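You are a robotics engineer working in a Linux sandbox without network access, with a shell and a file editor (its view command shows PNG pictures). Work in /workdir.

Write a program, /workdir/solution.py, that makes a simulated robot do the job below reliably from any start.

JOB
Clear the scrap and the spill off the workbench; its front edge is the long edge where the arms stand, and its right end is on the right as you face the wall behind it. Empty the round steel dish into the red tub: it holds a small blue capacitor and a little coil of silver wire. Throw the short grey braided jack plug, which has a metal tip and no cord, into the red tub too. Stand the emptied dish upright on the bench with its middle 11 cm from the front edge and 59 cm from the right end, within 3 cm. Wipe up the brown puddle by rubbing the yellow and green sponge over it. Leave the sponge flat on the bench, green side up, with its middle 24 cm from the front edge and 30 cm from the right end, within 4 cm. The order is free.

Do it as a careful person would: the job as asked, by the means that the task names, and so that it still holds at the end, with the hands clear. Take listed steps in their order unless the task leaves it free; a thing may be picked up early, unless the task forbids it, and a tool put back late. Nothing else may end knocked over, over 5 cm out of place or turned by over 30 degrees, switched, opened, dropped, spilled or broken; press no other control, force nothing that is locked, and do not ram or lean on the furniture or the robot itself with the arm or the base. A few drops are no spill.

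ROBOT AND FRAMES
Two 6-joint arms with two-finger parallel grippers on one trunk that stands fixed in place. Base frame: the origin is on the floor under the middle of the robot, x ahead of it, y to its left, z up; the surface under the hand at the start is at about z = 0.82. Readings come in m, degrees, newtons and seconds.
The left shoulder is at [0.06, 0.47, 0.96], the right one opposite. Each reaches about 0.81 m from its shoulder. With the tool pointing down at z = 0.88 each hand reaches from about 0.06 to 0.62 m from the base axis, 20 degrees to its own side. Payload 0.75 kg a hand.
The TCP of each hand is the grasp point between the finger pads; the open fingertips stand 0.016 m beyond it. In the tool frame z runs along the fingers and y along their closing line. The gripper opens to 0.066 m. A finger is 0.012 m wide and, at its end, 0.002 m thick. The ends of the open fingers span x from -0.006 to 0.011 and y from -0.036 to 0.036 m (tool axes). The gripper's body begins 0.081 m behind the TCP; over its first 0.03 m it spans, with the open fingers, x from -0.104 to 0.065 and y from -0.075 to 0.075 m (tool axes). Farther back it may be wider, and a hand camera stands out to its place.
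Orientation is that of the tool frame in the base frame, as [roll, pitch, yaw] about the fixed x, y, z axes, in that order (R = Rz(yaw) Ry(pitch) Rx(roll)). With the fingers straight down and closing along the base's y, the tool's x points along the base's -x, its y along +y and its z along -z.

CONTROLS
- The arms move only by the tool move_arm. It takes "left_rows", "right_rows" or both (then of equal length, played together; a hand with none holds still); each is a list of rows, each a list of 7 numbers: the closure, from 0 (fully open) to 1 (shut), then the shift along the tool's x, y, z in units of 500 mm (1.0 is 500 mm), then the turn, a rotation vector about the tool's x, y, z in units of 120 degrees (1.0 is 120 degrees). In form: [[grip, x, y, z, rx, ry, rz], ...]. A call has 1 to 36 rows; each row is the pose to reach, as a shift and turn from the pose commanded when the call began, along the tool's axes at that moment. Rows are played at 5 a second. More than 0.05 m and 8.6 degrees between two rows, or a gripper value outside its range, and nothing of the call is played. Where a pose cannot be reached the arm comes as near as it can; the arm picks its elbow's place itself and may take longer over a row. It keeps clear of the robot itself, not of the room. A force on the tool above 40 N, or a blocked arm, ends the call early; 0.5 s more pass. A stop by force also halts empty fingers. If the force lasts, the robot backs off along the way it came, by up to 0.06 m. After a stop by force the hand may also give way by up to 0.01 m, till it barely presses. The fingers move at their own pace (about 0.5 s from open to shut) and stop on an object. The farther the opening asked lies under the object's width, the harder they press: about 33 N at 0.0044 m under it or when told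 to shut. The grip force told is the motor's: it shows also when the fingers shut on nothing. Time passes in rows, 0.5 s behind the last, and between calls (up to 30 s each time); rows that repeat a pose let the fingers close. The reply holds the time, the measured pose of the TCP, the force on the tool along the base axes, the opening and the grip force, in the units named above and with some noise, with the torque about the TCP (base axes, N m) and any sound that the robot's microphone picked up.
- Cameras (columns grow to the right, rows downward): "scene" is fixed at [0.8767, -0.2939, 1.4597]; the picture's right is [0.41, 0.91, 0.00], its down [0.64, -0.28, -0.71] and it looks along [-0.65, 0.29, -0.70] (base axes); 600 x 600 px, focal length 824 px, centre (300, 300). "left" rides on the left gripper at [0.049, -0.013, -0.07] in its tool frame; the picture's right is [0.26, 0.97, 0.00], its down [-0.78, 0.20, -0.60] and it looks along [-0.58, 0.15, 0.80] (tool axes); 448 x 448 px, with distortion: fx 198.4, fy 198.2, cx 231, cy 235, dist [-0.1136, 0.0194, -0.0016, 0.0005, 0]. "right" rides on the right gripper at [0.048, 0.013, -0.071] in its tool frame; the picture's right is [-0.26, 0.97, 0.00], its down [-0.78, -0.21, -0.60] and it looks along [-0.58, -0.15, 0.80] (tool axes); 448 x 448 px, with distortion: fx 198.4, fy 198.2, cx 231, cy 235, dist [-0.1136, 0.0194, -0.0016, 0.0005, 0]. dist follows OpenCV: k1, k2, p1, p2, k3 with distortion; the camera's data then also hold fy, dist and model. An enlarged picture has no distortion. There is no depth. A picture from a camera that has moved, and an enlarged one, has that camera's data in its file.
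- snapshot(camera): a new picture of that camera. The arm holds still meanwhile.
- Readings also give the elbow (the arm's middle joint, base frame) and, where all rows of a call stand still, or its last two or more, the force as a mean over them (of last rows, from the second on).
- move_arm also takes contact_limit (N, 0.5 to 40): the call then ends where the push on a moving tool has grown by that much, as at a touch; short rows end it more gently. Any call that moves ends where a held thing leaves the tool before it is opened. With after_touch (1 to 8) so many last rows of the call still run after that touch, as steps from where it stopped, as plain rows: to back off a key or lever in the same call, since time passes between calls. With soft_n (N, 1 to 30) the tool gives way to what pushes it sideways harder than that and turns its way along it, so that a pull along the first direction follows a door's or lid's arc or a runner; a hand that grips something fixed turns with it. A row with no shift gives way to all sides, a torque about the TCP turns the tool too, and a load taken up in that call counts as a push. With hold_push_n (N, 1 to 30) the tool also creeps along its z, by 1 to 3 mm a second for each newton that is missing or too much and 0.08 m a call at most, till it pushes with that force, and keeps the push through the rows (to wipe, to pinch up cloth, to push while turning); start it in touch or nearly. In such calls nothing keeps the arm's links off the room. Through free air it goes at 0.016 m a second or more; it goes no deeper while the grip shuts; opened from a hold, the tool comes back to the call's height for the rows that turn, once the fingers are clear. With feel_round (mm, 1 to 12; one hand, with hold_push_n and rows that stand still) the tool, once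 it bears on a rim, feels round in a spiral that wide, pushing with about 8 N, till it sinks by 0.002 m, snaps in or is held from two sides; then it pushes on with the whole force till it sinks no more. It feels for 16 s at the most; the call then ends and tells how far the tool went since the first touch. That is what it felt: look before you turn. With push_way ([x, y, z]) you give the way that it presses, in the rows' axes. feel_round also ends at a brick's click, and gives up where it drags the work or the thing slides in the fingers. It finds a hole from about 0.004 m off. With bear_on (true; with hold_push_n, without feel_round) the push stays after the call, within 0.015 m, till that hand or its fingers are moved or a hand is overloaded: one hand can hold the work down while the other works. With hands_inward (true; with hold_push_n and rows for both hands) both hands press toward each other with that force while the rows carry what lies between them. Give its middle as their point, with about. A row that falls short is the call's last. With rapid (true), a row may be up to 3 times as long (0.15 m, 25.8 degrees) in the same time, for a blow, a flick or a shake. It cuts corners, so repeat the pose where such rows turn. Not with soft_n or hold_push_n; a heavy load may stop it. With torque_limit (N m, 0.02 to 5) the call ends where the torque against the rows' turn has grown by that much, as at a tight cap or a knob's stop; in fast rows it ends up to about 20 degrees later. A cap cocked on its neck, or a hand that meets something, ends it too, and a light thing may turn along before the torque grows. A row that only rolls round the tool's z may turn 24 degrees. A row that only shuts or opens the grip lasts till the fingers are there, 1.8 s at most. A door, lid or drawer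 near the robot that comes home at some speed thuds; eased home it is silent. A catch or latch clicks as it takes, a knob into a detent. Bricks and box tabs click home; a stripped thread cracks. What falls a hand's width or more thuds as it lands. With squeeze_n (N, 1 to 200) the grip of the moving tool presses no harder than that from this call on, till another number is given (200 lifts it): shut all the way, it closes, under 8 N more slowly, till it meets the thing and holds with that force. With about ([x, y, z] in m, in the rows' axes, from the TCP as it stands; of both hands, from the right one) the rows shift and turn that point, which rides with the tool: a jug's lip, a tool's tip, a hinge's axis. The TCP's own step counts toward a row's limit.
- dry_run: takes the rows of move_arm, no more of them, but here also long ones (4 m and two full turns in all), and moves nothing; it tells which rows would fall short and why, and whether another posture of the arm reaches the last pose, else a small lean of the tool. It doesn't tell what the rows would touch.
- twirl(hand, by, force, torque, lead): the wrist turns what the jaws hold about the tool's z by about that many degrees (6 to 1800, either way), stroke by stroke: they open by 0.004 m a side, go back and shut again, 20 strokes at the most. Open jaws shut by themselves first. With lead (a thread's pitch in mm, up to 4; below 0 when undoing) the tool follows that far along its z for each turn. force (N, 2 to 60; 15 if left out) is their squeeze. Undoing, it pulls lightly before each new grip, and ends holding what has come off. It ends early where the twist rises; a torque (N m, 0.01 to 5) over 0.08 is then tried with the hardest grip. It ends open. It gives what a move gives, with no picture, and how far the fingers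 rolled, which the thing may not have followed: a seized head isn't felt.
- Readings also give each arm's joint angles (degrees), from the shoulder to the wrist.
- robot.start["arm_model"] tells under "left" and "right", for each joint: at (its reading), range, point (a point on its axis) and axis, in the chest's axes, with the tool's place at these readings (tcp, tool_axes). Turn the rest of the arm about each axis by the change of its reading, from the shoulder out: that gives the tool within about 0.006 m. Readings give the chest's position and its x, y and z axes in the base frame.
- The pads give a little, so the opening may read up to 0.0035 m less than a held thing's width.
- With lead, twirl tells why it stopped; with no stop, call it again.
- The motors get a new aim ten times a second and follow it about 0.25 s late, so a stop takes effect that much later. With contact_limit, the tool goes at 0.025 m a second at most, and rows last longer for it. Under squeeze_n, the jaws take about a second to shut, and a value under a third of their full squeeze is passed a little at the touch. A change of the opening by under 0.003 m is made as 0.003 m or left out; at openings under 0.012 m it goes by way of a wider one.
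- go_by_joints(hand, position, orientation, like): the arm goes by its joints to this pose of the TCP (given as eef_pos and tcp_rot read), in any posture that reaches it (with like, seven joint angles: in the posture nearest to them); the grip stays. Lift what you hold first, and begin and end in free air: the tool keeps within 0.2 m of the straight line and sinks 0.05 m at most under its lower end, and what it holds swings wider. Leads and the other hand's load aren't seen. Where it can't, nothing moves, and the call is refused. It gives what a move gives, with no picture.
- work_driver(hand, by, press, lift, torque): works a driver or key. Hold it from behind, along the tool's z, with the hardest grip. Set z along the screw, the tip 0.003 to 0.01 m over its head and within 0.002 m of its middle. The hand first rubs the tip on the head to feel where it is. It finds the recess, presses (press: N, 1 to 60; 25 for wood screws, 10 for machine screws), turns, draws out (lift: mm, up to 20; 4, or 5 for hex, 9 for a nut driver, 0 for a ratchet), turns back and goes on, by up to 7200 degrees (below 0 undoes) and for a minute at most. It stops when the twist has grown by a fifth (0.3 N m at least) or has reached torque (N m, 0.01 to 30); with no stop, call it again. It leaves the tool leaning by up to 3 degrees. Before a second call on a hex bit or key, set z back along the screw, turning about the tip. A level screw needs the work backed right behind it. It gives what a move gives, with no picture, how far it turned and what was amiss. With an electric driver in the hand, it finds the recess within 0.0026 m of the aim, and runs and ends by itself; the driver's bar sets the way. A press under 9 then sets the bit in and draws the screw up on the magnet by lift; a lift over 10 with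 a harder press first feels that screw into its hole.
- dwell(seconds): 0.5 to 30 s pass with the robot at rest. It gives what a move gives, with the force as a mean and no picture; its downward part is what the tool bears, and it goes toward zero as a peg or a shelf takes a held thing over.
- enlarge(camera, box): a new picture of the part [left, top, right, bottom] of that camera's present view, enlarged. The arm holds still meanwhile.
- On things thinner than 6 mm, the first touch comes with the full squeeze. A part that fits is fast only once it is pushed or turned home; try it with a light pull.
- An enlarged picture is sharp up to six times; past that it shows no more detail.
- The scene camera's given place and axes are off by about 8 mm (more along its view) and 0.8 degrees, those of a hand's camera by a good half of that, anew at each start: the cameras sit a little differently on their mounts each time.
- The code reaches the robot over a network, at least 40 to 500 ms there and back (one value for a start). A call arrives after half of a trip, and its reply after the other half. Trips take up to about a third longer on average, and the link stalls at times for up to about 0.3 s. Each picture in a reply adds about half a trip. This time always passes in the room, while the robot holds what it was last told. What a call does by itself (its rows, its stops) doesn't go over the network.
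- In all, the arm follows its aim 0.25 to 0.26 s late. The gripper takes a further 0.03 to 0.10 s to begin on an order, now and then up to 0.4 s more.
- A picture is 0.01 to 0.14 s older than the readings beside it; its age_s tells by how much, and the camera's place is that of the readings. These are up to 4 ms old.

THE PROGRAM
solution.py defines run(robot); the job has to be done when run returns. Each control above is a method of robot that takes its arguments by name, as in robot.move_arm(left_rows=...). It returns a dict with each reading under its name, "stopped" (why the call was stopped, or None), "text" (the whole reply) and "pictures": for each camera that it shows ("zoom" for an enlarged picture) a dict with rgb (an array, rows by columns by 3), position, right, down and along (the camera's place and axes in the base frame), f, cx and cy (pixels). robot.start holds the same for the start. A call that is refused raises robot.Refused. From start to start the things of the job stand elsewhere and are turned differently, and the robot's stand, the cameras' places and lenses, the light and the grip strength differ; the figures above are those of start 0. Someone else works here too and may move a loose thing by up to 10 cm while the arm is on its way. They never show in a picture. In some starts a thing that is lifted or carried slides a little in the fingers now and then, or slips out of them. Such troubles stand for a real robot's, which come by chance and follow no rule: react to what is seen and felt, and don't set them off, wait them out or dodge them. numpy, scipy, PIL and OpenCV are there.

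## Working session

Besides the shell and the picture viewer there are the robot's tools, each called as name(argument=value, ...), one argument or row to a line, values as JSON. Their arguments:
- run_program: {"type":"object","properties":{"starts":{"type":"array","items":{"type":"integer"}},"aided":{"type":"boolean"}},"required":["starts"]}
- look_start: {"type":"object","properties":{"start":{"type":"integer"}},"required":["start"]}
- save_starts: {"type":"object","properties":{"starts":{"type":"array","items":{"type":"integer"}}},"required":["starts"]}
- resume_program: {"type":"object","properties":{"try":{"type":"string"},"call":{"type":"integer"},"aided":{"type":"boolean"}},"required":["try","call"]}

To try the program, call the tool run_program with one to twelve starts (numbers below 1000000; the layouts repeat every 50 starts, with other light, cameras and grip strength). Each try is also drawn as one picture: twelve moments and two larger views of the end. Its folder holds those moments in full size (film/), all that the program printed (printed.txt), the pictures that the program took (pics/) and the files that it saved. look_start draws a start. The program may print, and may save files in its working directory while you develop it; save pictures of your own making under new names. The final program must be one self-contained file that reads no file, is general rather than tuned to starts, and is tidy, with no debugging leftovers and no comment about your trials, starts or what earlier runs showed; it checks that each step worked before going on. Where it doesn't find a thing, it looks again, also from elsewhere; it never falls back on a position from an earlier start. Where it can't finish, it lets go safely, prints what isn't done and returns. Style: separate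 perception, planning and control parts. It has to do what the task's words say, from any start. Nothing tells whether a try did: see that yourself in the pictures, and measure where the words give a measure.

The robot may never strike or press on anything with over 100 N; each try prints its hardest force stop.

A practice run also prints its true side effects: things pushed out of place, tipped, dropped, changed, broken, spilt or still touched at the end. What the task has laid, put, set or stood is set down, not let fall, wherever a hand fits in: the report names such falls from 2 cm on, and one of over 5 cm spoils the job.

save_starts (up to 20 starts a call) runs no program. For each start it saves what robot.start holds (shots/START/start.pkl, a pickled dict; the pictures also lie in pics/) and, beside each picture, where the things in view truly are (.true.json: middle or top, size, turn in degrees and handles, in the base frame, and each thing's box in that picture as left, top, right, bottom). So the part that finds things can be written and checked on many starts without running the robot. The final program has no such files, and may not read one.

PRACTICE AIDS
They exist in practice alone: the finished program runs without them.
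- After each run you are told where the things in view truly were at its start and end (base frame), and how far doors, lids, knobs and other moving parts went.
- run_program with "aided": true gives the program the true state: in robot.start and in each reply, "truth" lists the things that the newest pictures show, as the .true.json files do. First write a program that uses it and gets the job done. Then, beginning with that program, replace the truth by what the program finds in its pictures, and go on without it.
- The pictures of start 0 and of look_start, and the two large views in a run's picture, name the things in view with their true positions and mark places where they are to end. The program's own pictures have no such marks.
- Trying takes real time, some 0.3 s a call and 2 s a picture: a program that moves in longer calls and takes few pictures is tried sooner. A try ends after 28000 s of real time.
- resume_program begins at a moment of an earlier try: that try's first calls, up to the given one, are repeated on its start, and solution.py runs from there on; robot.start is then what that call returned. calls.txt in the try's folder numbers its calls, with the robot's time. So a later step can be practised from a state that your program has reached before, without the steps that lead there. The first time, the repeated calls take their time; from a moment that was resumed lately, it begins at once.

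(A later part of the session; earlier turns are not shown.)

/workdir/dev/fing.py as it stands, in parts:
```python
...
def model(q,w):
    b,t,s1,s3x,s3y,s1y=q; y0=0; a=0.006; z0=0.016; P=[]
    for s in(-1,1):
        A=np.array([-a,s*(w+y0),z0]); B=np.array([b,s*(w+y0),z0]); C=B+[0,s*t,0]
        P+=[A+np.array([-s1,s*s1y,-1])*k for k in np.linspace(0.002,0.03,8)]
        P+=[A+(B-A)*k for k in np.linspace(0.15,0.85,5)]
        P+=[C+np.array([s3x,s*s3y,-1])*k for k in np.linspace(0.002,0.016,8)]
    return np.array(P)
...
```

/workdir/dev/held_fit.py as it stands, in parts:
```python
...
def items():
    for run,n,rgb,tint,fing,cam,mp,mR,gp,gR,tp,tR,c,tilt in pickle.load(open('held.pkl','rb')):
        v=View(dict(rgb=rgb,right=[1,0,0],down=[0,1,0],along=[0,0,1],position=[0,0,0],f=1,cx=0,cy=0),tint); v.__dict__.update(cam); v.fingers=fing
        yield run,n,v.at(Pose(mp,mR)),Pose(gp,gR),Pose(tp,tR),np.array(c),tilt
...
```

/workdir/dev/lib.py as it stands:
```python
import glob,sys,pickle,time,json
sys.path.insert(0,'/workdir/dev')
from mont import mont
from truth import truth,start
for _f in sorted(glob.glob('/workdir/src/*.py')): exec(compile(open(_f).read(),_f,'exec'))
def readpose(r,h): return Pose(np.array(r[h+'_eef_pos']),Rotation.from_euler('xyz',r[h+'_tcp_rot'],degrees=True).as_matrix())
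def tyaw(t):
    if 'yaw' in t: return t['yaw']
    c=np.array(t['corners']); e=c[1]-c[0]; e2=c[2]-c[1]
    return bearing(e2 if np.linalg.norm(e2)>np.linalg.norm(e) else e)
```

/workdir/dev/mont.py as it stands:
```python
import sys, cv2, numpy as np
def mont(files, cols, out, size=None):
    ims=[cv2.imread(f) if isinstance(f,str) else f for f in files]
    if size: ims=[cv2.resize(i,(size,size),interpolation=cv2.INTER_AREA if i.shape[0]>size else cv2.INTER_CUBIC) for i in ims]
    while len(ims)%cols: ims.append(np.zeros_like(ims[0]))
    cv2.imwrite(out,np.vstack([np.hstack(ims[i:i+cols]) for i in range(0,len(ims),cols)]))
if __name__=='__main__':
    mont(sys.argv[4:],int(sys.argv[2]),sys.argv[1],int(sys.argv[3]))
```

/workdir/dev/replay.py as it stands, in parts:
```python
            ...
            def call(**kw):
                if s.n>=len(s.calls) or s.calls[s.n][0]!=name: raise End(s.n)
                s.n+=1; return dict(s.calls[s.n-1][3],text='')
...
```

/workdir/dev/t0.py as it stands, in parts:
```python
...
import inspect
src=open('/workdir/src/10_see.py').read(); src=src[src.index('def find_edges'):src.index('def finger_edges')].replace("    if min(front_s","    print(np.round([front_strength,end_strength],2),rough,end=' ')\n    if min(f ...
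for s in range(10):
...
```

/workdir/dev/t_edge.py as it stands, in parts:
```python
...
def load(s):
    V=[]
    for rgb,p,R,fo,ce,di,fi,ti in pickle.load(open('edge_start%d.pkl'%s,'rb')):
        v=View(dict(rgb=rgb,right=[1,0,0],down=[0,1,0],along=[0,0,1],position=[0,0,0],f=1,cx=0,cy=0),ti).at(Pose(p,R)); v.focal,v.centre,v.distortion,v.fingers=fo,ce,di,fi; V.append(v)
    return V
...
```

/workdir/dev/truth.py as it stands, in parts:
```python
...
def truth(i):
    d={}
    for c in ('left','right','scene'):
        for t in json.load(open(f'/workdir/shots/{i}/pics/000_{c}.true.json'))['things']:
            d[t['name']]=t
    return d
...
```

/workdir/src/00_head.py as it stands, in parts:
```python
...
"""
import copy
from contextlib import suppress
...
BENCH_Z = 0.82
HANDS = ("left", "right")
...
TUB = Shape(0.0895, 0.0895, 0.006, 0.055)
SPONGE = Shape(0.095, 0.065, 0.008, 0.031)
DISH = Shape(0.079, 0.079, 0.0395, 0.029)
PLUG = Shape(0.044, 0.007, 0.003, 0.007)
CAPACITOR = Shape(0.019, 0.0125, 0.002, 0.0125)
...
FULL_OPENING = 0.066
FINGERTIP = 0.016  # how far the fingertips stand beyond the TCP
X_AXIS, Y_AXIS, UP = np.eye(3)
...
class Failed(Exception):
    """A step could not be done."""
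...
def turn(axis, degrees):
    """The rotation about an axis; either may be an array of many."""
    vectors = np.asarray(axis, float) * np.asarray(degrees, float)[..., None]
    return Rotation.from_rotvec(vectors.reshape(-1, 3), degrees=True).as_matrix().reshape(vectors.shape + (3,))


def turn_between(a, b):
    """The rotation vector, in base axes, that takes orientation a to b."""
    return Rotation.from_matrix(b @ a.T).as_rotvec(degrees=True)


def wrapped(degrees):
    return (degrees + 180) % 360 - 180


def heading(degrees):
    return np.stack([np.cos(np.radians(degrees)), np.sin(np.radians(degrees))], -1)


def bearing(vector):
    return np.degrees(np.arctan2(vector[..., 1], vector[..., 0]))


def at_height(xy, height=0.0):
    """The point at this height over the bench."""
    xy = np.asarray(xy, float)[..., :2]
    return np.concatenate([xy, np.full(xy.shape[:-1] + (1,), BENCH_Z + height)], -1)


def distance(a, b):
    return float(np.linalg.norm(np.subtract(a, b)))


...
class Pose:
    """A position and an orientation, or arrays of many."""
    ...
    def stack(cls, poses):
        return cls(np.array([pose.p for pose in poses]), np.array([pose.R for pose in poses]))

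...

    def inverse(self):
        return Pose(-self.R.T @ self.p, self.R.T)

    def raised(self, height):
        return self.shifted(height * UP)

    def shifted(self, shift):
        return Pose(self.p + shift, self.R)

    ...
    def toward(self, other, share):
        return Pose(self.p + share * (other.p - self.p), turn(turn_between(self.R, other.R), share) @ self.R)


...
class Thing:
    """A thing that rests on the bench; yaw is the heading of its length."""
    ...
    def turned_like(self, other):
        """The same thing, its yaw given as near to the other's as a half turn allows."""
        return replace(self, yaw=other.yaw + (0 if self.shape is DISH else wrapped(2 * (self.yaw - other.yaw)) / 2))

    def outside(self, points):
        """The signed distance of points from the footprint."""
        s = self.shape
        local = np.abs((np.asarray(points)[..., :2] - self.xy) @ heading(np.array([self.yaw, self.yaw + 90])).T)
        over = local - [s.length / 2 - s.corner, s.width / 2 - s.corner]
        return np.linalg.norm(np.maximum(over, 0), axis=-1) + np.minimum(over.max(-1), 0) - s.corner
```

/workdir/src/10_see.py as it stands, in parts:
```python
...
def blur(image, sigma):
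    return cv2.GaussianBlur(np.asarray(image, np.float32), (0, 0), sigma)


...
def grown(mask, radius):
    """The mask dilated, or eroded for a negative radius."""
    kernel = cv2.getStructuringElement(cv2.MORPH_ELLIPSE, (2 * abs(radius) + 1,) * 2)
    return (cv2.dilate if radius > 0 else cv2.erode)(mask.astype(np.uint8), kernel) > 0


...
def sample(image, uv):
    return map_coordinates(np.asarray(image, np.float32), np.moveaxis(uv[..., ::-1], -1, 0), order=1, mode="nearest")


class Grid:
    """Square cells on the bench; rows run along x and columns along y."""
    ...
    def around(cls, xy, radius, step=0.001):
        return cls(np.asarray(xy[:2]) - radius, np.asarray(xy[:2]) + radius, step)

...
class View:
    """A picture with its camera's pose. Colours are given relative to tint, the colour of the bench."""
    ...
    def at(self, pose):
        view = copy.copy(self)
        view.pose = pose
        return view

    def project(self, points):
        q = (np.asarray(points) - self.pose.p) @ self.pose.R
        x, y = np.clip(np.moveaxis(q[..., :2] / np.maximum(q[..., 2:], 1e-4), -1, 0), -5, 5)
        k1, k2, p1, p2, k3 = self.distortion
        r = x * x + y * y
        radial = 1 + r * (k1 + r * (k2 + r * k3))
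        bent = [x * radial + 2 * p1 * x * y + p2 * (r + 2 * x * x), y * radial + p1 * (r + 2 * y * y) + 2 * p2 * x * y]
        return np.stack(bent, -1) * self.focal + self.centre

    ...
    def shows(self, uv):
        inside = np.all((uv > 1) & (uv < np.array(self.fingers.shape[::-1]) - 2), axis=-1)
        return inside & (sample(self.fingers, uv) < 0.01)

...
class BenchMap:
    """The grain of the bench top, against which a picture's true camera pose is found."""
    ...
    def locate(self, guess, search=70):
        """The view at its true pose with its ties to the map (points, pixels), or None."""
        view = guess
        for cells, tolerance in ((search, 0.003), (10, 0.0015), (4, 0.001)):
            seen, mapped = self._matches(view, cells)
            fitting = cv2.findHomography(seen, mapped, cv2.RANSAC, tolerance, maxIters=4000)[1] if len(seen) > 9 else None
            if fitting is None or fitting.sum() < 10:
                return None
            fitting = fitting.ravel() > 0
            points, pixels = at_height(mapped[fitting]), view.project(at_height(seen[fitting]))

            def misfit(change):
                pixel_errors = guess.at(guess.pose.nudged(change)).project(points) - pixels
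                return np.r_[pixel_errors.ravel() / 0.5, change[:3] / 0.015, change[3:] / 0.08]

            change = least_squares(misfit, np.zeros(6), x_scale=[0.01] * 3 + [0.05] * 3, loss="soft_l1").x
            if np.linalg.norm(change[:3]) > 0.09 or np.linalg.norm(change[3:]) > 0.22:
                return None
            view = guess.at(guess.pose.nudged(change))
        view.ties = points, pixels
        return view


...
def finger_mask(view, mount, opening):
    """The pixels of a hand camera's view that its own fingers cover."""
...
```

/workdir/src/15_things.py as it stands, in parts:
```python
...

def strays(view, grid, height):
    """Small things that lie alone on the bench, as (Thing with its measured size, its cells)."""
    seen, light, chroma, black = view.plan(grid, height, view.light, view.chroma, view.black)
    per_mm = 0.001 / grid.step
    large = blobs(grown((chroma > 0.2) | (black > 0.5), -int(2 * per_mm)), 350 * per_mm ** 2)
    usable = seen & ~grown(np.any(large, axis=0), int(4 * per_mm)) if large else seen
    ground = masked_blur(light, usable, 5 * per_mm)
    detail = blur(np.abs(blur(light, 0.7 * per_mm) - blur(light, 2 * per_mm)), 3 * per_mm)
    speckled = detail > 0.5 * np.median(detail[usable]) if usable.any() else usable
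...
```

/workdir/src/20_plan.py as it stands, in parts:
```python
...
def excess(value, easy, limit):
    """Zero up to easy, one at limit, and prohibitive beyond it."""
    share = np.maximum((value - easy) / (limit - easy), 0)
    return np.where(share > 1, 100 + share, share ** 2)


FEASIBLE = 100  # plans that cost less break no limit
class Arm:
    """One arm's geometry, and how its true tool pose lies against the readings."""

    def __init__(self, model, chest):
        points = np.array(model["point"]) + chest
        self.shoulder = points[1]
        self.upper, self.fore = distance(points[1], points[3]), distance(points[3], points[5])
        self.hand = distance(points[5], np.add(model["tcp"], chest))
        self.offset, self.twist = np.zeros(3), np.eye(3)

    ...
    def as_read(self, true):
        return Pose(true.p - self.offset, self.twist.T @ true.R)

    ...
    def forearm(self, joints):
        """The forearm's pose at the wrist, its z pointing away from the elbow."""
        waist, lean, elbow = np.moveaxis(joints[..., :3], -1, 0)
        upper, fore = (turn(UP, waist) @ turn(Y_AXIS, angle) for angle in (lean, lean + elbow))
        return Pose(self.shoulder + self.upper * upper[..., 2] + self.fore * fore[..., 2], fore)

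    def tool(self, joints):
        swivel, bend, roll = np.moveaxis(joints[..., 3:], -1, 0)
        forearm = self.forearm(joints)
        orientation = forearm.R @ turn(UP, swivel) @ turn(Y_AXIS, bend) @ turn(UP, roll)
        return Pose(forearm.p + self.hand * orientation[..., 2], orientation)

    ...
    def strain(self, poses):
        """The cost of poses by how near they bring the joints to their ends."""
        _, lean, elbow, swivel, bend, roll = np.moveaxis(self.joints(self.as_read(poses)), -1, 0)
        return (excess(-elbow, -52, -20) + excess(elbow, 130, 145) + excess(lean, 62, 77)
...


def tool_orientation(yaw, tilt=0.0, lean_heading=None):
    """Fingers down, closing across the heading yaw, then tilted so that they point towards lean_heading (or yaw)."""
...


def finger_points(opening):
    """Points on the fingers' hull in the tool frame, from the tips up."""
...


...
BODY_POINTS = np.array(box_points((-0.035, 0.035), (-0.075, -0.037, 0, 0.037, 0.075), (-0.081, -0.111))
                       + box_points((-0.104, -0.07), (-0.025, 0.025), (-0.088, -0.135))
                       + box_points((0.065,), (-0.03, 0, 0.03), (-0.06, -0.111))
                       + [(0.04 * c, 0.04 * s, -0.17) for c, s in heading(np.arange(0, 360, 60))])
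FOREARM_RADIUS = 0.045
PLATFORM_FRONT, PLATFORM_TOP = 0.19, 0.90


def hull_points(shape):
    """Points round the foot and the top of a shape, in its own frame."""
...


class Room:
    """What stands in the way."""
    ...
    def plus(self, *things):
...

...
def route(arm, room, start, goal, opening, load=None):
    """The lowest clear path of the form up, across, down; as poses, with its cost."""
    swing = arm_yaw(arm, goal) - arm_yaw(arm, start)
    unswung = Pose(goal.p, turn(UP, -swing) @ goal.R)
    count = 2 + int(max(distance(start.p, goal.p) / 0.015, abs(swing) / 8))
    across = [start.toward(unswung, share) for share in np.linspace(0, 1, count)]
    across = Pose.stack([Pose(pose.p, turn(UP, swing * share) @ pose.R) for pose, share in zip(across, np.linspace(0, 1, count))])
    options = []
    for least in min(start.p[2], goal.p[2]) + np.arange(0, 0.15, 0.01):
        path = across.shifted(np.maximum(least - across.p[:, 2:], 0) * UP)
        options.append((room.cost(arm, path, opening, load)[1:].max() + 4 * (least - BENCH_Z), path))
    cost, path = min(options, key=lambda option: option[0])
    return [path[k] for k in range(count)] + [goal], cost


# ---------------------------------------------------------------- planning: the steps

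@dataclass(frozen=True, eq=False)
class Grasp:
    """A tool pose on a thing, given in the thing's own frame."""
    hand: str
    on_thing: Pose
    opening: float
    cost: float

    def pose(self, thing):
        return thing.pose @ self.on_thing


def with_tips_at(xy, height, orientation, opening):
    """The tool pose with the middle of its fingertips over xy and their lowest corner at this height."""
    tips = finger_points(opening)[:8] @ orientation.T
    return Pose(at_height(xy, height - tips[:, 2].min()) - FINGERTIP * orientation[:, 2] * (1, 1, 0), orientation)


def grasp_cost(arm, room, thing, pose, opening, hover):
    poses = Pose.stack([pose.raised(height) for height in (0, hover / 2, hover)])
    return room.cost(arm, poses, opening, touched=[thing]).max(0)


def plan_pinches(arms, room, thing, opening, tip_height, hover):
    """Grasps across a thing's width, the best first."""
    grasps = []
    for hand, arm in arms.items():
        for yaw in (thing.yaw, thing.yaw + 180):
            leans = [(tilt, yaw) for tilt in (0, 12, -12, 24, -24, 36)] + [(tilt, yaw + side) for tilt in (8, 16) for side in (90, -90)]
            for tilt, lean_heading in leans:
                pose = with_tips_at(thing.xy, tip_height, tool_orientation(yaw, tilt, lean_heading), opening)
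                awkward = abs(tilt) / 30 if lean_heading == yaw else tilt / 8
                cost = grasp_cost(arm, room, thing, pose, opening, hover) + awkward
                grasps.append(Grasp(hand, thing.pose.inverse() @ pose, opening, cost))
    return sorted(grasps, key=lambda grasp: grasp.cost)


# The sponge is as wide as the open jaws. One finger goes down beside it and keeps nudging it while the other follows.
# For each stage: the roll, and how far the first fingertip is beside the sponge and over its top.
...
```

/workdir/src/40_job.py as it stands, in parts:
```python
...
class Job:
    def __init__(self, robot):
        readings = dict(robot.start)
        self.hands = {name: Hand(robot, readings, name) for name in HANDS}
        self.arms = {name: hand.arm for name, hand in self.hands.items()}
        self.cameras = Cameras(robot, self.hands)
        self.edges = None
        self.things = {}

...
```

```bash
cd /workdir && cp -r src dev/src_v1 && python - <<'E'
import re
def sub(p,a,b):
    s=open(p).read(); assert s.count(a)==1,(p,a,s.count(a)); open(p,'w').write(s.replace(a,b))
H='src/00_head.py'
sub(H,'''        """The same thing, its yaw given as near to the other's as a half turn allows."""
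        return replace(self, yaw=other.yaw + (0 if self.shape is DISH else wrapped(2 * (self.yaw - other.yaw)) / 2))
''','''        """The same thing, its yaw given as near to the other's as its symmetry allows."""
        if self.shape.length == 2 * self.shape.corner:
            return replace(self, yaw=other.yaw)
        folds = 4 if self.shape.length == self.shape.width else 2
        return replace(self, yaw=other.yaw + wrapped(folds * (self.yaw - other.yaw)) / folds)
''')
sub(H,'''    def inverse(self):
        return Pose(-self.R.T @ self.p, self.R.T)
''','''    def inverse(self):
        back = np.swapaxes(self.R, -1, -2)
        return Pose(-(back @ self.p[..., None])[..., 0], back)
''')
S='src/10_see.py'
sub(S,'''    def project(self, points):''','''    def hidden_by(self, points):
        """The same view, in which what these points enclose counts as covered."""
        view, mask = copy.copy(self), np.zeros(self.fingers.shape, np.uint8)
        cv2.fillConvexPoly(mask, cv2.convexHull(np.round(self.project(points)).astype(np.int32)), 1)
        view.fingers = self.fingers | grown(mask, 4)
        return view

    def project(self, points):''')
sub(S,"if fitting is None or fitting.sum() < 10:","if fitting is None or fitting.sum() < (10 if cells == search else 20):")
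T='src/15_things.py'
sub(T,'''def strays(view, grid, height):''','''# How a dish that is held by its wall usually gives way, and how much that varies: a shift (outward, along
# the wall, upward) and a turn about these axes.
USUAL_SAG = np.array([0, 0, -0.001, 0, -9, 0])
SAG_SPREAD = np.array([0.0015, 0.0001, 0.004, 9, 8, 5])


def sagged(grip, sag=USUAL_SAG):
    """The tool's pose in the dish's frame once the dish has given way about the pinched part of its wall."""
    wall = Pose(np.r_[DISH.corner * heading(bearing(grip.p)), 0.022], turn(UP, bearing(grip.p)))
    return wall @ Pose(sag[..., :3], turn(sag[..., 3:], 1.0)).inverse() @ wall.inverse() @ grip


def find_held_dish(view, tool, grip):
    """The tool's true pose in the frame of the dish that it took with this grip, or None if no rim shows."""
    down, right = np.gradient(blur(view.light, 0.7))
    slope = (right + 1j * down) ** 2
    edge = slope / (np.abs(slope) + 0.06 ** 2) * ~view.fingers
    rim = np.c_[DISH.corner * heading(np.arange(0, 360, 4.0)), np.full(90, DISH.height)]
    random = np.random.default_rng(0)
    sags = USUAL_SAG + 1.3 * SAG_SPREAD * random.normal(size=(3000, 6))
    for sigma, scatter in ((3, 0.35), (2, 0.25), (1.5, 0.15), (1, 0.1), (0.7, 0.05), (0.7, 0)):
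        dishes = tool @ sagged(grip, sags).inverse()
        uv = view.project(dishes @ rim)
        tangent = (np.roll(uv, 1, -2) - np.roll(uv, -1, -2)) @ (1, 1j)
        along = sample(blur(edge.real, sigma), uv) + 1j * sample(blur(edge.imag, sigma), uv)
        over_rim = ((view.pose.p - dishes.p) * dishes.R[..., 2]).sum(-1) - DISH.height
        score = -(along * np.conj(tangent / np.abs(tangent)) ** 2).real.mean(-1) * np.clip(over_rim / 0.01, 0, 1)
        score = score * (1 + sigma / 4) - 0.003 * (((sags - USUAL_SAG) / SAG_SPREAD) ** 2).sum(1)
        best = sags[np.argsort(-score)[:60]]
        sags = np.r_[best, np.repeat(best, 16, axis=0) + scatter * SAG_SPREAD * random.normal(size=(960, 6))]
    return sagged(grip, best[0]) if score.max() > 0.24 else None


def strays(view, grid, height):''')
s=open(T).read().replace("    return None\n\n\n\ndef find_capacitor","    return None\n\n\ndef find_capacitor"); open(T,'w').write(s.rstrip('\n')+'\n')
E
cat > src/30_control.py <<'E'


# ---------------------------------------------------------------- control

class Stopped(Failed):
    """A move ended early."""

    def __init__(self, reason):
        super().__init__(reason)
        row = re.search(r"row (\d+)", reason)
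        self.rows_played = int(row[1]) - 1 if row else 0
        self.slip = "held thing" in reason


@dataclass(eq=False)
class Load:
    """A held thing: where it was taken, the grip it was taken with, and the grip as it is now."""
    name: str
    origin: Thing
    first_grip: Pose
    grip: Pose

    @property
    def points(self):
        return self.grip.inverse() @ hull_points(self.origin.shape)


class Hand:
    """Moves one tool along true poses, taking up the sag and the play that weight and friction give its joints."""
    PLAY = np.array([0.15, 1.05, 0.55, 0.2, 0.25, 0.15])
    SAG = np.array([0, 4.5, 0, 0, 0, 0])  # for each metre that the wrist stands out
    ROWS_A_CALL = 22

    def __init__(self, robot, readings, name):
        self.robot, self.readings, self.name = robot, readings, name
        self.arm = Arm(readings["arm_model"][name], np.array(readings["chest position"]))
        self.aim = self._holding_aim(self.arm.joints(self.read))  # the joint angles last commanded
        self.aimed_opening = FULL_OPENING
        self.load = None

    @property
    def read(self):
        orientation = Rotation.from_euler("xyz", self.readings[self.name + "_tcp_rot"], degrees=True).as_matrix()
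        return Pose(np.array(self.readings[self.name + "_eef_pos"]), orientation)

    @property
    def pose(self):
        return self.arm.true(self.read)

    @property
    def opening(self):
        return self.readings[self.name + "_width"]

    @property
    def holds(self):
        return self.opening > 0.0012 and self.readings[self.name + "_gripper_force"] > 2.5

    def _holding_aim(self, joints):
        """The command that just bears the arm's weight at these joint angles."""
        return joints - self.SAG * distance(self.arm.forearm(joints).p[:2], self.arm.shoulder[:2])

    def _send(self, steps):
        closure = float(np.clip(1 - self.aimed_opening / FULL_OPENING, 0, 1))
        rows = [[closure, *(step.p / 0.5).tolist(), *(turn_between(np.eye(3), step.R) / 120).tolist()] for step in steps]
        try:
            reply = self.robot.move_arm(**{self.name + "_rows": rows})
        except self.robot.Refused as refusal:
            raise Failed(f"the {self.name} arm refused a move: {refusal}") from refusal
        self.readings.update(reply)
        if reply["stopped"]:
            self.aim = self.arm.joints(self.read)
            raise Stopped(reply["stopped"])

    def _play(self, poses):
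        """One call. Each joint's command leads it by its play, in the direction in which it is to go."""
        joints = self.arm.joints(self.read)
        lead = np.clip(wrapped(self.aim - self._holding_aim(joints)), -self.PLAY, self.PLAY)
        commanded, steps = self.arm.tool(self._holding_aim(joints) + lead).inverse(), []
        for goal in self.arm.joints(self.arm.as_read(Pose.stack(poses))):
            joints, lead = goal, np.clip(lead + 6 * wrapped(goal - joints), -self.PLAY, self.PLAY)
            steps.append(commanded @ self.arm.tool(self._holding_aim(joints) + lead))
        self._send(steps)
        reached = self._holding_aim(self.arm.joints(self.read))
        driven = np.abs(lead) >= self.PLAY
        self.aim = reached + np.where(driven, lead, wrapped(self._holding_aim(joints) + lead - reached))

    def follow(self, path, step=0.02, swing=5.0):
        """Goes through the poses of a path, by at most this step and this swing in a row. Fails if the load is lost."""
        poses, slips = [self.pose], 0
        for goal in path:
            start = poses[-1]
            count = int(max(distance(start.p, goal.p) / step, np.linalg.norm(turn_between(start.R, goal.R)) / swing)) + 1
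            poses += [start.toward(goal, (k + 1) / count) for k in range(count)]
        del poses[0]
        while poses:
            played = self.ROWS_A_CALL
            try:
                self._play(poses[:played])
            except Stopped as stop:
                played, slips = max(stop.rows_played - 1, 0), slips + 1
                if not stop.slip or slips > 12:
                    raise
                self.set_opening(self.aimed_opening)
            if self.load and not self.holds:
                raise Failed(f"the {self.load.name} is not in the fingers")
            del poses[:played]

    def go(self, goal, step=0.008, tolerance=0.002, corrections=2):
        """Goes straight to a pose and corrects what is left of the way."""
        self.follow([goal], step)
        for _ in range(corrections):
            if distance(self.pose.p, goal.p) > tolerance:
                self.follow([goal], 0.005)

    def set_opening(self, opening):
        """Moves the fingers and waits for them. A soft thing that gives way can end the call early, so it is repeated."""
        self.aimed_opening = opening
        for _ in range(4):
            with suppress(Stopped):
                return self._send([Pose(np.zeros(3), np.eye(3))] * 5)


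class Cameras:
    """Takes pictures and ties them to one map of the bench."""

    def __init__(self, robot, hands):
        self.robot = robot
        self.map = BenchMap()
        self.tints = {}
        first = robot.start["pictures"]
        self.scene_pose = View(first["scene"]).pose
        self.given_mounts = {name: hand.read.inverse() @ View(first[name]).pose for name, hand in hands.items()}
        self.mounts = dict(self.given_mounts)
        self.latest = None  # the last whole view, and the hand that took it

    def _take(self, camera):
        view = View(self.robot.snapshot(camera=camera)["pictures"][camera], self.tints.get(camera))
        self.tints[camera] = view.tint
        return view

    def scene(self):
        self.latest = self._take("scene").at(self.scene_pose), None
        return self.latest[0]

    def glance(self, hand):
        """The view from a hand at its pose as read, and the tool's pose as read."""
        view = self._take(hand.name)
        return view, view.pose @ self.given_mounts[hand.name].inverse()

    def locate(self, hand, view, read, search):
        """Finds the true pose of a hand's view and learns from it how the arm's readings err. None if it can't."""
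        mount = self.mounts[hand.name]
        view.fingers = finger_mask(view, mount, hand.opening)
        located = self.map.locate(view.at(hand.arm.true(read) @ mount), search)
        if located is not None:
            true = located.pose @ mount.inverse()
            hand.arm.offset, hand.arm.twist = true.p - read.p, true.R @ read.R.T
        return located

    def look(self, hand):
        """The view from a hand at its true pose, or failing that at the pose last learnt."""
        view, read = self.glance(hand)
        located = self.locate(hand, view, read, 22) or self.locate(hand, view, read, 60)
        self.latest = located or view.at(hand.arm.true(read) @ self.mounts[hand.name]), hand
        return self.latest[0]

    def tool_in_latest(self):
        """The true pose of the tool that took the latest view."""
        view, hand = self.latest
        return view.pose @ self.mounts[hand.name].inverse()

    def zoom(self, point, radius):
        """An enlarged picture of what lies round a point in the latest view."""
        view, hand = self.latest
        camera, size = hand.name if hand else "scene", view.rgb.shape[0]
        side = int(np.clip(2 * radius * view.focal[0] / distance(point, view.pose.p), size / 6, size))
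        left, top = np.clip(np.round(view.project(point) - side / 2), 0, size - side).astype(int).tolist()
        picture = self.robot.enlarge(camera=camera, box=[left, top, left + side, top + side])["pictures"]["zoom"]
        close = View(picture, view.tint).at(view.pose)
        if hand:
            close.fingers = finger_mask(close, self.mounts[camera], hand.opening)
        return close
E
sed -i 's/^import copy$/import copy\nimport re/' src/00_head.py; cat dev/t_plan.py; cat dev/truth.py
```

```text
from lib import *
np.set_printoptions(precision=0,suppress=True)
s=start(0); arms={h:Arm(s['arm_model'][h],np.array(s['chest position'])) for h in HANDS}
tl=lambda R: np.degrees(np.arccos(np.clip(-R[2,2],-1,1)))
for i in range(30):
    T=truth(i); mk=lambda n,sh: Thing(sh,np.array(T[n]['centre'][:2]),tyaw(T[n]))
    tub,dish,sp,plug=mk('red battery recycling tub',TUB),mk('steel dish',DISH),mk('sponge',SPONGE),mk('braided jack plug',PLUG)
    off=dish.xy-[0.48,-0.13]; t0=time.time()
    g=plan_dish_grasp(arms,Room([sp]),dish,mk('blue capacitor',CAPACITOR),off+[0.35,0.05],tub)
    yaw=bearing(g.on_thing.R[:,1])-90; grip=Pose(np.zeros(3),turn(UP,-yaw))@g.on_thing
    c,P=plan_pour(arms[g.hand],Room([sp]),tub,grip); P=Pose.stack(P)
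    gs=plan_straddle(arms,Room([tub]),sp)
    w=arms[g.hand].joints(P@grip)
    print(i,dish.xy*100,tub.xy*100,'| dish %s %.1f t%d pour %.1f'%(g.hand[0],g.cost,tl(g.on_thing.R),c),w[0],w[-1],'lip %.3f'%((P[-1]@hull_points(DISH))[:,2].min()-.875),'| sp %s %.1f t%d'%(gs[1][0],gs[0],tl(gs[2][-1].R)),'%.1fs'%(time.time()-t0))
import json,pickle,numpy as np
def truth(i):
    d={}
    for c in ('left','right','scene'):
        for t in json.load(open(f'/workdir/shots/{i}/pics/000_{c}.true.json'))['things']:
            d[t['name']]=t
    return d
def start(i): return pickle.load(open(f'/workdir/shots/{i}/start.pkl','rb'))
```

```bash
cd /workdir && python - <<'E'
p='src/20_plan.py'; s=open(p).read()
head=s[:s.index('# ---------------------------------------------------------------- planning: the steps')]
head=head.replace('''    """The lowest clear path of the form up, across, down; as poses, with its cost."""''','''    """A clear path of the form up, across, down; as poses, with its cost. A load stays as low as it can."""''')
head=head.replace('''    options = []
    for least in min(start.p[2], goal.p[2]) + np.arange(0, 0.15, 0.01):
''','''    lowest, options = min(start.p[2], goal.p[2]), []
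    for least in np.arange(0, 0.15, 0.01) + (max(lowest, CRUISE_Z) if load is None else lowest):
''')
head=head.replace('''PLATFORM_FRONT, PLATFORM_TOP = 0.19, 0.90
''','''PLATFORM_FRONT, PLATFORM_TOP = 0.19, 0.90
CRUISE_Z = BENCH_Z + TUB.height + FINGERTIP + 0.025  # an empty hand passes over the tub wherever that may be
''')
rest='''# ---------------------------------------------------------------- planning: the steps

@dataclass(frozen=True, eq=False)
class Grasp:
    """The tool's poses on its way on to a thing, in the thing's own frame. The first two are for looking at it."""
    hand: str
    stages: list
    opening: float
    cost: float


def cheapest(options):
    return min(options, key=lambda option: option.cost if isinstance(option, Grasp) else option[0])


def with_tips_at(xy, height, orientation, opening):
    """The tool pose with the middle of its fingertips over xy and their lowest corner at this height."""
    tips = finger_points(opening)[:8] @ orientation.T
    return Pose(at_height(xy, height - tips[:, 2].min()) - FINGERTIP * orientation[:, 2] * (1, 1, 0), orientation)


def plan_view(arms, room, xy, height):
    """A tool pose that has its camera at this height straight over a place; as (cost, hand, pose)."""
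    options = []
    for (hand, arm), swing, tilt in product(arms.items(), range(-150, 151, 30), range(0, 51, 10)):
        orientation = tool_orientation(arm.outward(xy) + swing, tilt, arm.outward(xy))
        pose = Pose(at_height(xy, height) - orientation @ arm.camera.p, orientation)
        off_axis = np.degrees(np.arccos(-(orientation @ arm.camera.R)[2, 2]))
        options.append((room.cost(arm, pose, FULL_OPENING) + excess(off_axis, 20, 42) + abs(swing) / 300, hand, pose))
    return cheapest(options)


def plan_pinch(arms, room, thing):
    """The best grasp across the width of a small thing."""
    grasps, opening = [], max(thing.shape.width + 0.019, 0.026)
    for (hand, arm), yaw in product(arms.items(), (thing.yaw, thing.yaw + 180)):
        leans = [(tilt, yaw) for tilt in (0, 12, -12, 24, -24, 36)] + list(product((8, 16), (yaw + 90, yaw - 90)))
        for tilt, lean_heading in leans:
            pose = with_tips_at(thing.xy, 0.0, tool_orientation(yaw, tilt, lean_heading), opening)
            poses = [pose.raised(height) for height in (0.065, 0.035, 0.012, 0)]
            cost = room.cost(arm, Pose.stack(poses), opening, touched=[thing]).max()
            cost += abs(tilt) / 30 if lean_heading == yaw else tilt / 8
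            grasps.append(Grasp(hand, [thing.pose.inverse() @ pose for pose in poses], opening, cost))
    return cheapest(grasps)


DROP_OPENING = 0.022


def plan_drop(arm, room, tub, load):
    """The cost, and the tool's poses over the tub and in it, for letting go of a small thing with the points load."""
    options, outward = [], arm.outward(tub.xy)
    points = np.r_[finger_points(DROP_OPENING), load]
    for tilt, swing, height in product(range(0, 41, 10), (0, -30, 30), (0.02, 0.028, 0.036, 0.046)):
        place = tub.xy + heading(outward) * np.tan(np.radians(tilt)) * (TUB.height - height) / 2
        pose = with_tips_at(place, height, tool_orientation(outward + swing, tilt, outward), DROP_OPENING)
        pose = pose.raised(max(BENCH_Z + 0.012 - (pose @ points)[:, 2].min(), 0))
        placed = pose @ points
        free = np.maximum(-tub.outside(placed) - 0.003, placed[:, 2] - BENCH_Z - TUB.height).min()
        poses = [pose.raised(BENCH_Z + TUB.height + 0.02 - placed[:, 2].min()), pose]
        cost = room.cost(arm, Pose.stack(poses), DROP_OPENING, touched=[tub]).max()
        options.append((cost + excess(-free, -0.016, -0.006) + 25 * height + tilt / 60, poses))
    return cheapest(options)


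DISH_OPENING = 0.022
DISH_HOVER = 0.05
POUR_TILTS = np.arange(0, 131, 10)
POUR_YAWS = np.arange(-140, 141, 10)


def rim_grip(tilt, side):
    """The tool's pose in the dish's frame for a grip on its wall; the fingers point along x, tilted from upright."""
    tip_height = 0.011
    middle = 0.55 * (DISH.height - tip_height) * np.tan(np.radians(tilt))
    return with_tips_at((middle, side * (DISH.corner - 0.002)), tip_height, tool_orientation(0.0, tilt), 0.0).raised(-BENCH_Z)


def plan_dish_stand(arm, room, xy, grip, capacitor=None):
    """The dish's yaw that best suits taking or leaving it at a place with this grip; as (cost, Thing)."""
    yaws = np.arange(0, 360, 7.5)
    dish = Thing(DISH, np.asarray(xy))
    poses = Pose(np.tile(at_height(xy), (len(yaws), 1)), turn(UP, yaws)) @ grip
    costs = np.max([room.cost(arm, poses.raised(height), DISH_OPENING, touched=[dish]) for height in (0, DISH_HOVER)], axis=0)
    costs += np.abs(wrapped(bearing(poses.R[..., 1]) - 90 - arm.outward(xy))) / 300
    if capacitor is not None:
        gap = capacitor.outside(poses @ finger_points(DISH_OPENING)[:16]).min(-1)
        costs += np.clip(1 - gap / 0.008, 0, 1.5)
    return costs.min(), replace(dish, yaw=yaws[costs.argmin()])


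def plan_pour(arm, room, tub, grip):
    """The cost and the tool's poses for tipping the held dish over the tub, from level to past upright.

    For each part of the rim that could serve as the lip, the dish's yaw along the way is found by dynamic programming.
    """
    load = grip.inverse() @ hull_points(DISH)[::2]
    tilts = POUR_TILTS[:, None] + 0.0 * POUR_YAWS
    yaws = arm.outward(tub.xy) + POUR_YAWS + 0.0 * tilts
    apart = np.abs(np.subtract.outer(POUR_YAWS, POUR_YAWS))
    options = []
    for lip_angle in bearing(grip.p) + np.arange(80, 281, 20):
        lip = np.r_[DISH.corner * heading(lip_angle), DISH.height]
        orientations = turn(UP, yaws) @ turn(np.r_[heading(lip_angle + 90), 0], tilts)
        lips = at_height(tub.xy - 0.012 * heading(yaws + lip_angle), TUB.height + 0.016)
        lips[..., 2] += DISH.height * np.maximum(np.cos(np.radians(tilts)), 0) + np.maximum(0.008 - tilts / 5000, 0)
        tools = Pose(lips - orientations @ lip, orientations) @ grip
        lifts = np.maximum(BENCH_Z + 0.028 - (tools @ BODY_POINTS)[..., 2].min(-1), 0)
        tools = tools.shifted(lifts[..., None] * UP)
        costs = room.plus(tub).cost(arm, tools, 0.005, load) + excess(lifts, 0, 0.045) * 4
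        wrist = arm.joints(arm.as_read(tools))[..., 3:]
        total, ways = costs[0], []
        for k in range(1, len(POUR_TILTS)):
            swing = np.abs(wrist[k, :, None] - wrist[k - 1, None, :]).max(-1)
            step = total + excess(apart, 0, 21) / (2 if POUR_TILTS[k] < 70 else 1) + excess(swing, 15, 45)
            ways.append(step.argmin(1))
            total = step.min(1) + costs[k]
        columns = [total.argmin()]
        for way in ways[::-1]:
            columns.insert(0, way[columns[0]])
        cost = total.min() if total.min() >= FEASIBLE else total.min() / 5
        options.append((cost, [tools[k, column] for k, column in enumerate(columns)]))
    return cheapest(options)


def plan_dish_grasp(arms, room, dish, capacitor, destination, tub=None):
    """The best grasp for bringing the dish to a place, by way of a pour into the tub if one is given."""
    options = []
    for (hand, arm), tilt, side in product(arms.items(), (20, 32, 42), (-1, 1)):
        grip = rim_grip(tilt, side)
        cost, turned = plan_dish_stand(arm, room.plus(tub), dish.xy, grip, capacitor)
        cost += plan_dish_stand(arm, room.plus(tub), destination, sagged(grip))[0] + tilt / 100
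        stages = [dish.pose.inverse() @ turned.pose @ grip.raised(height) for height in (DISH_HOVER, 0.03, 0)]
        options.append((Grasp(hand, stages, DISH_OPENING, cost), sagged(grip)))
    best = None
    for grasp, grip in sorted(options, key=lambda option: option[0].cost):
        if best is not None and grasp.cost >= best.cost:
            break
        if tub is not None and grasp.cost < FEASIBLE:
            grasp = replace(grasp, cost=grasp.cost + plan_pour(arms[grasp.hand], room, tub, grip)[0])
        best = cheapest([grasp, best or grasp])
    return best


def clear_place(room, shape, goal, leeway):
    """The place within leeway of the goal that keeps a round thing clear of the others."""
    places = Grid.around(goal, leeway, 0.002).points().reshape(-1, 3)
    away = np.linalg.norm(places[:, :2] - goal, axis=1)
    gaps = room.gap(places[:, None] + hull_points(shape))
    best = np.argmax(np.where(away <= leeway, np.minimum(gaps, 0.018) - 0.3 * away, -1))
    if gaps[best] < 0.002:
        raise Failed("something stands in its place")
    return places[best, :2]


SPONGE_GRIP = 0.042
# The sponge is as wide as the open jaws. One finger goes down beside it and keeps nudging it while the other follows.
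# For each stage: the roll, and how far the first fingertip is beside the sponge and over its top.
STRADDLE = [(18, 0.005, 0.035), (18, 0.005, 0.008), (18, 0.005, -0.009), (18, -0.002, -0.009),
            (0, -0.006, -0.009), (0, -0.008, -0.02)]


def sponge_reach(arm, places, grip):
    """The strain of bringing the held sponge to all these places at the one yaw that suits them best."""
    sponges = Pose(at_height(places)[:, None], turn(UP, np.arange(0, 360, 15.0)))
    tools = sponges @ grip
    return arm.strain(Pose(tools.p, np.broadcast_to(tools.R, tools.p.shape + (3,)))).max(0).min()


def plan_straddle(arms, room, sponge, errands):
    """The best way of getting a finger down either side of the sponge; errands lists sets of places to reach with it."""
    grasps = []
    for (hand, arm), yaw, tilt, side in product(arms.items(), (0, 180), (0, 12, -12, 24, -24, 34, -34), (-1, 1)):
        level = tool_orientation(yaw, tilt)
        tip = np.array([0, side * np.sign(level[1, 1]) * FULL_OPENING / 2, FINGERTIP - 0.001])
        ahead = level[0, 2] * 0.012
        stages = []
        for roll, beside, over in STRADDLE:
            orientation = turn(X_AXIS, -side * roll) @ level
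            place = np.array([ahead, side * (FULL_OPENING / 2 + beside), SPONGE.height + over])
            stages.append(Pose(place - orientation @ tip, orientation))
        cost = room.cost(arm, sponge.pose @ Pose.stack(stages), FULL_OPENING, touched=[sponge]).max() + abs(tilt) / 30
        grasps.append(Grasp(hand, stages, FULL_OPENING, cost + sum(sponge_reach(arm, places, stages[-1]) for places in errands)))
    return cheapest(grasps)


def plan_wipe(arm, room, spill, grip):
    """The cost and the tool's poses for rubbing the held sponge to and fro over the places in spill, clear of the things."""
    edges = np.r_[finger_points(SPONGE_GRIP), grip.inverse() @ hull_points(SPONGE)]
    spill = spill[::len(spill) // 400 + 1]
    options = [(np.inf, None)]
    for yaw in np.arange(0, 360, 15):
        axes = heading(np.array([yaw, yaw + 90]))
        low, high = (spill @ axes.T).min(0), (spill @ axes.T).max(0)
        middle, half = (low + high) / 2, np.maximum((high - low) / 2 - (0.022, 0.0), (0, 0.022))
        if arm.strain(Thing(SPONGE, middle @ axes, yaw).pose @ grip) >= FEASIBLE:
            continue
        stroke = np.linspace(-half[1], half[1], int(half[1] / 0.003))
        lanes = np.linspace(-half[0], half[0], int(np.ceil(half[0] / 0.014)) + 1)
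        wanted = (middle + [(lane, side) for lane in lanes for side in (*stroke, *stroke[::-1])]) @ axes
        places = Grid.around(middle @ axes, 0.1, 0.004).points().reshape(-1, 3)
        tools = Pose(places, np.tile(turn(UP, yaw), (len(places), 1, 1))) @ grip
        usable = np.flatnonzero((room.gap(tools @ edges) > 0.009) & (arm.strain(tools) < FEASIBLE))
        if not len(usable):
            continue
        chosen = usable[np.linalg.norm(wanted[:, None] - places[usable, :2], axis=-1).argmin(1)]
        passes = (Thing(SPONGE, np.zeros(2), yaw).outside(spill[:, None] - places[chosen, :2]) < -0.006).sum(1)
        cost = room.cost(arm, tools[chosen], SPONGE_GRIP).max() + 60 * np.mean(np.maximum(1 - passes / 8, 0))
        cost += 100 * max(np.linalg.norm(np.diff(places[chosen], axis=0), axis=-1).max() - 0.03, 0)
        options.append((cost, [tools[k] for k in chosen[::2]]))
    return cheapest(options)


def plan_sponge_rest(arm, room, xy, grip):
    """The cost, the sponge at rest, and the shift that draws the open jaws off along its length, where they don't catch it."""
    options = []
    for yaw, way in product(np.arange(0, 360, 15), (-1, 1)):
        sponge = Thing(SPONGE, xy, yaw)
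        pose, shift = sponge.pose @ grip, np.r_[way * 0.074 * heading(yaw), 0]
        poses = Pose.stack([pose, pose.shifted(shift / 2), pose.shifted(shift), pose.shifted(shift).raised(0.04)])
        cost = room.cost(arm, poses, FULL_OPENING).max() + excess(-room.gap(sponge.pose @ hull_points(SPONGE)), -0.02, 0.0)
        options.append((cost + abs(wrapped(bearing(pose.R[:, 1]) - 90)) / 90 + 8 * shift[0], sponge, shift))
    return cheapest(options)
'''
s=head+rest
s=s.replace('''    def __init__(self, model, chest):
        points = np.array(model["point"]) + chest
''','''    def __init__(self, model, chest, camera):
        points = np.array(model["point"]) + chest
        self.camera = camera  # in the tool frame
''')
open(p,'w').write(s)
p='src/30_control.py'; s=open(p).read()
s=s.replace('''        self.arm = Arm(readings["arm_model"][name], np.array(readings["chest position"]))
''','''        self.given_mount = self.read.inverse() @ View(readings["pictures"][name]).pose
        self.arm = Arm(readings["arm_model"][name], np.array(readings["chest position"]), self.given_mount)
''')
s=s.replace('''    def __init__(self, robot, hands):
        self.robot = robot
        self.map = BenchMap()
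        self.tints = {}
        first = robot.start["pictures"]
        self.scene_pose = View(first["scene"]).pose
        self.given_mounts = {name: hand.read.inverse() @ View(first[name]).pose for name, hand in hands.items()}
        self.mounts = dict(self.given_mounts)
''','''    def __init__(self, robot):
        self.robot = robot
        self.map = BenchMap()
        self.tints = {}
        self.scene_pose = View(robot.start["pictures"]["scene"]).pose
''')
s=s.replace("self.given_mounts[hand.name]","hand.given_mount").replace("        mount = self.mounts[hand.name]\n","        mount = hand.arm.camera\n").replace("self.mounts[hand.name]","hand.arm.camera").replace("self.mounts[camera]","hand.arm.camera")
open(p,'w').write(s)
E
cat > dev/t_plan.py <<'E'
from lib import *
np.set_printoptions(precision=0,suppress=True)
s=start(0); arms={h:Arm(s['arm_model'][h],np.array(s['chest position']),readpose(s,h).inverse()@View(s['pictures'][h]).pose) for h in HANDS}
tl=lambda R: np.degrees(np.arccos(np.clip(-R[2,2],-1,1)))
for i in map(int,sys.argv[1:]) if sys.argv[1:] else range(30):
    T=truth(i); mk=lambda n,sh: Thing(sh,np.array(T[n]['centre'][:2]),tyaw(T[n]))
    tub,dish,sp,plug=mk('red battery recycling tub',TUB),mk('steel dish',DISH),mk('sponge',SPONGE),mk('braided jack plug',PLUG)
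    off=dish.xy-[0.48,-0.13]; t0=time.time(); goal=off+[0.35,0.05]; sg=off+[0.48,-0.24]
    pg=plan_pinch(arms,Room([sp,tub,dish]),plug); pd=plan_drop(arms[pg.hand],Room([sp,dish]),tub,pg.stages[-1].inverse()@hull_points(PLUG))
    pl=clear_place(Room([sp,tub]),DISH,goal,0.012)
    g=plan_dish_grasp(arms,Room([sp]),dish,mk('blue capacitor',CAPACITOR),pl,tub)
    c=off+[0.36,-0.087]; G=Grid.around(c,0.05,0.002).points().reshape(-1,3)[:,:2]; spill=G[np.linalg.norm(G-c,axis=1)<0.049]
    room=Room([tub,Thing(DISH,pl)])
    gs=plan_straddle(arms,room,sp,[c+0.04*heading(np.arange(0,360,90)),sg[None]]); grip=gs.stages[-1]
    w=plan_wipe(arms[gs.hand],room,spill,grip); r=plan_sponge_rest(arms[gs.hand],room,sg,grip)
    v=plan_view(arms,room.plus(sp),tub.xy,0.2)
    print(i,off*100,'plug %s %.1f t%d drop %.1f'%(pg.hand[0],pg.cost,tl(pg.stages[-1].R),pd[0]),'| dish %s %.1f t%d'%(g.hand[0],g.cost,tl(g.stages[-1].R)),(pl-goal)*1e3,'| sp %s %.1f t%d wipe %.1f rest %.1f'%(gs.hand[0],gs.cost,tl(grip.R),w[0],r[0]),'| view %s %.1f'%(v[1][0],v[0]),'%.0fs'%(time.time()-t0))
E
cd dev; python t_plan.py
```

```text
0 [0. 0.] plug l 0.0 t0 drop 1.3 | dish r 1.1 t42 [0. 0.] | sp r 0.0 t0 wipe 0.0 rest -0.6 | view l 0.6 6s
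1 [0. 5.] plug l 0.3 t0 drop 0.9 | dish l 0.8 t41 [ 0. -0.] | sp r 0.0 t0 wipe 0.1 rest -0.6 | view l 0.5 6s
2 [ 0. 10.] plug l 0.0 t0 drop 0.9 | dish l 0.6 t32 [0. 0.] | sp r 0.6 t12 wipe 0.1 rest -0.6 | view l 0.6 3s
3 [0. 0.] plug l 0.1 t0 drop 1.5 | dish r 1.3 t42 [0. 0.] | sp r 0.0 t0 wipe 0.0 rest -0.6 | view l 0.6 5s
4 [5. 5.] plug l 0.0 t0 drop 0.9 | dish l 1.5 t42 [ 0. -0.] | sp r 0.4 t12 wipe 0.0 rest -0.6 | view l 0.5 5s
5 [-5. 10.] plug l 0.0 t0 drop 0.9 | dish l 0.8 t20 [0. 0.] | sp r 0.6 t12 wipe 0.5 rest -0.6 | view l 0.6 6s
6 [ 5. 10.] plug l 0.4 t12 drop 1.2 | dish l 0.9 t42 [0. 0.] | sp r 0.8 t23 wipe 0.0 rest -0.6 | view l 0.6 4s
7 [0. 5.] plug l 0.0 t0 drop 1.1 | dish l 0.9 t42 [ 0. -0.] | sp r 0.2 t0 wipe 0.1 rest -0.6 | view l 0.6 7s
8 [0. 5.] plug l 0.0 t0 drop 1.1 | dish l 0.9 t42 [ 0. -0.] | sp r 0.0 t0 wipe 0.1 rest -0.6 | view l 0.6 5s
9 [5. 0.] plug l 0.0 t0 drop 2.0 | dish r 1.0 t42 [0. 0.] | sp r 0.0 t0 wipe 0.0 rest -0.6 | view r 0.7 6s
10 [5. 5.] plug l 0.0 t0 drop 1.5 | dish l 1.6 t42 [ 0. -0.] | sp r 0.4 t12 wipe 0.0 rest -0.6 | view l 0.6 6s
11 [0. 0.] plug l 0.0 t0 drop 1.1 | dish r 1.4 t42 [-2.  0.] | sp r 0.0 t0 wipe 0.0 rest -0.6 | view l 0.6 6s
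12 [5. 5.] plug l 0.0 t0 drop 1.7 | dish r 1.9 t42 [ 0. -0.] | sp r 0.4 t12 wipe 0.0 rest -0.6 | view l 0.6 6s
13 [ 0. 10.] plug l 0.0 t0 drop 1.2 | dish l 0.7 t31 [0. 0.] | sp r 0.5 t12 wipe 0.1 rest -0.6 | view l 0.6 3s
14 [5. 0.] plug l 0.0 t0 drop 0.9 | dish l 203.3 t20 [0. 0.] | sp r 0.0 t0 wipe 0.0 rest -0.6 | view l 0.5 5s
15 [-5.  5.] plug l 0.0 t0 drop 1.0 | dish l 1.0 t31 [ 0. -0.] | sp r 0.4 t0 wipe 0.0 rest -0.6 | view l 0.6 5s
16 [0. 5.] plug l 0.0 t0 drop 1.1 | dish l 1.0 t42 [ 0. -0.] | sp r 0.0 t0 wipe 0.1 rest -0.6 | view l 0.6 5s
17 [0. 5.] plug l 0.0 t0 drop 0.9 | dish l 0.8 t41 [ 0. -0.] | sp r 0.0 t0 wipe 0.1 rest -0.6 | view l 0.5 5s
18 [0. 5.] plug l 0.0 t0 drop 1.1 | dish l 1.3 t31 [ 0. -0.] | sp r 0.0 t0 wipe 0.1 rest -0.6 | view l 0.6 5s
19 [ 0. 10.] plug l 0.0 t0 drop 0.8 | dish l 0.6 t32 [0. 0.] | sp r 0.5 t12 wipe 0.1 rest -0.6 | view l 0.6 3s
20 [0. 0.] plug l 0.0 t0 drop 1.3 | dish r 1.1 t42 [0. 0.] | sp r 0.0 t0 wipe 0.0 rest -0.6 | view l 0.6 5s
21 [0. 5.] plug l 0.0 t0 drop 1.3 | dish r 1.3 t42 [ 0. -0.] | sp r 0.0 t0 wipe 0.1 rest -0.6 | view l 0.6 6s
22 [-5.  0.] plug l 0.0 t0 drop 1.6 | dish r 0.9 t20 [0. 0.] | sp r 0.0 t0 wipe 0.0 rest -0.6 | view r 0.6 5s
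23 [5. 0.] plug l 0.0 t0 drop 2.0 | dish r 1.0 t42 [0. 0.] | sp r 0.0 t0 wipe 0.0 rest -0.6 | view r 0.7 4s
24 [ 5. 10.] plug l 0.0 t0 drop 1.1 | dish l 0.8 t41 [0. 0.] | sp r 0.8 t23 wipe 0.0 rest -0.6 | view l 0.6 2s
25 [0. 5.] plug l 0.0 t0 drop 1.5 | dish r 1.2 t42 [ 0. -0.] | sp r 0.0 t0 wipe 0.0 rest -0.6 | view l 0.6 4s
26 [0. 5.] plug l 0.0 t0 drop 1.2 | dish l 1.0 t42 [ 0. -0.] | sp r 0.1 t0 wipe 0.1 rest -0.6 | view l 0.6 5s
27 [ 0. 10.] plug l 0.0 t0 drop 1.0 | dish l 0.7 t32 [0. 0.] | sp r 0.5 t12 wipe 0.1 rest -0.6 | view l 0.5 3s
28 [-5.  5.] plug l 0.0 t0 drop 1.1 | dish l 1.0 t31 [ 0. -0.] | sp r 0.0 t0 wipe 0.0 rest -0.6 | view l 0.6 4s
29 [0. 5.] plug l 0.0 t0 drop 1.1 | dish l 1.2 t42 [ 0. -0.] | sp r 0.2 t0 wipe 0.1 rest -0.6 | view l 0.6 6s
```

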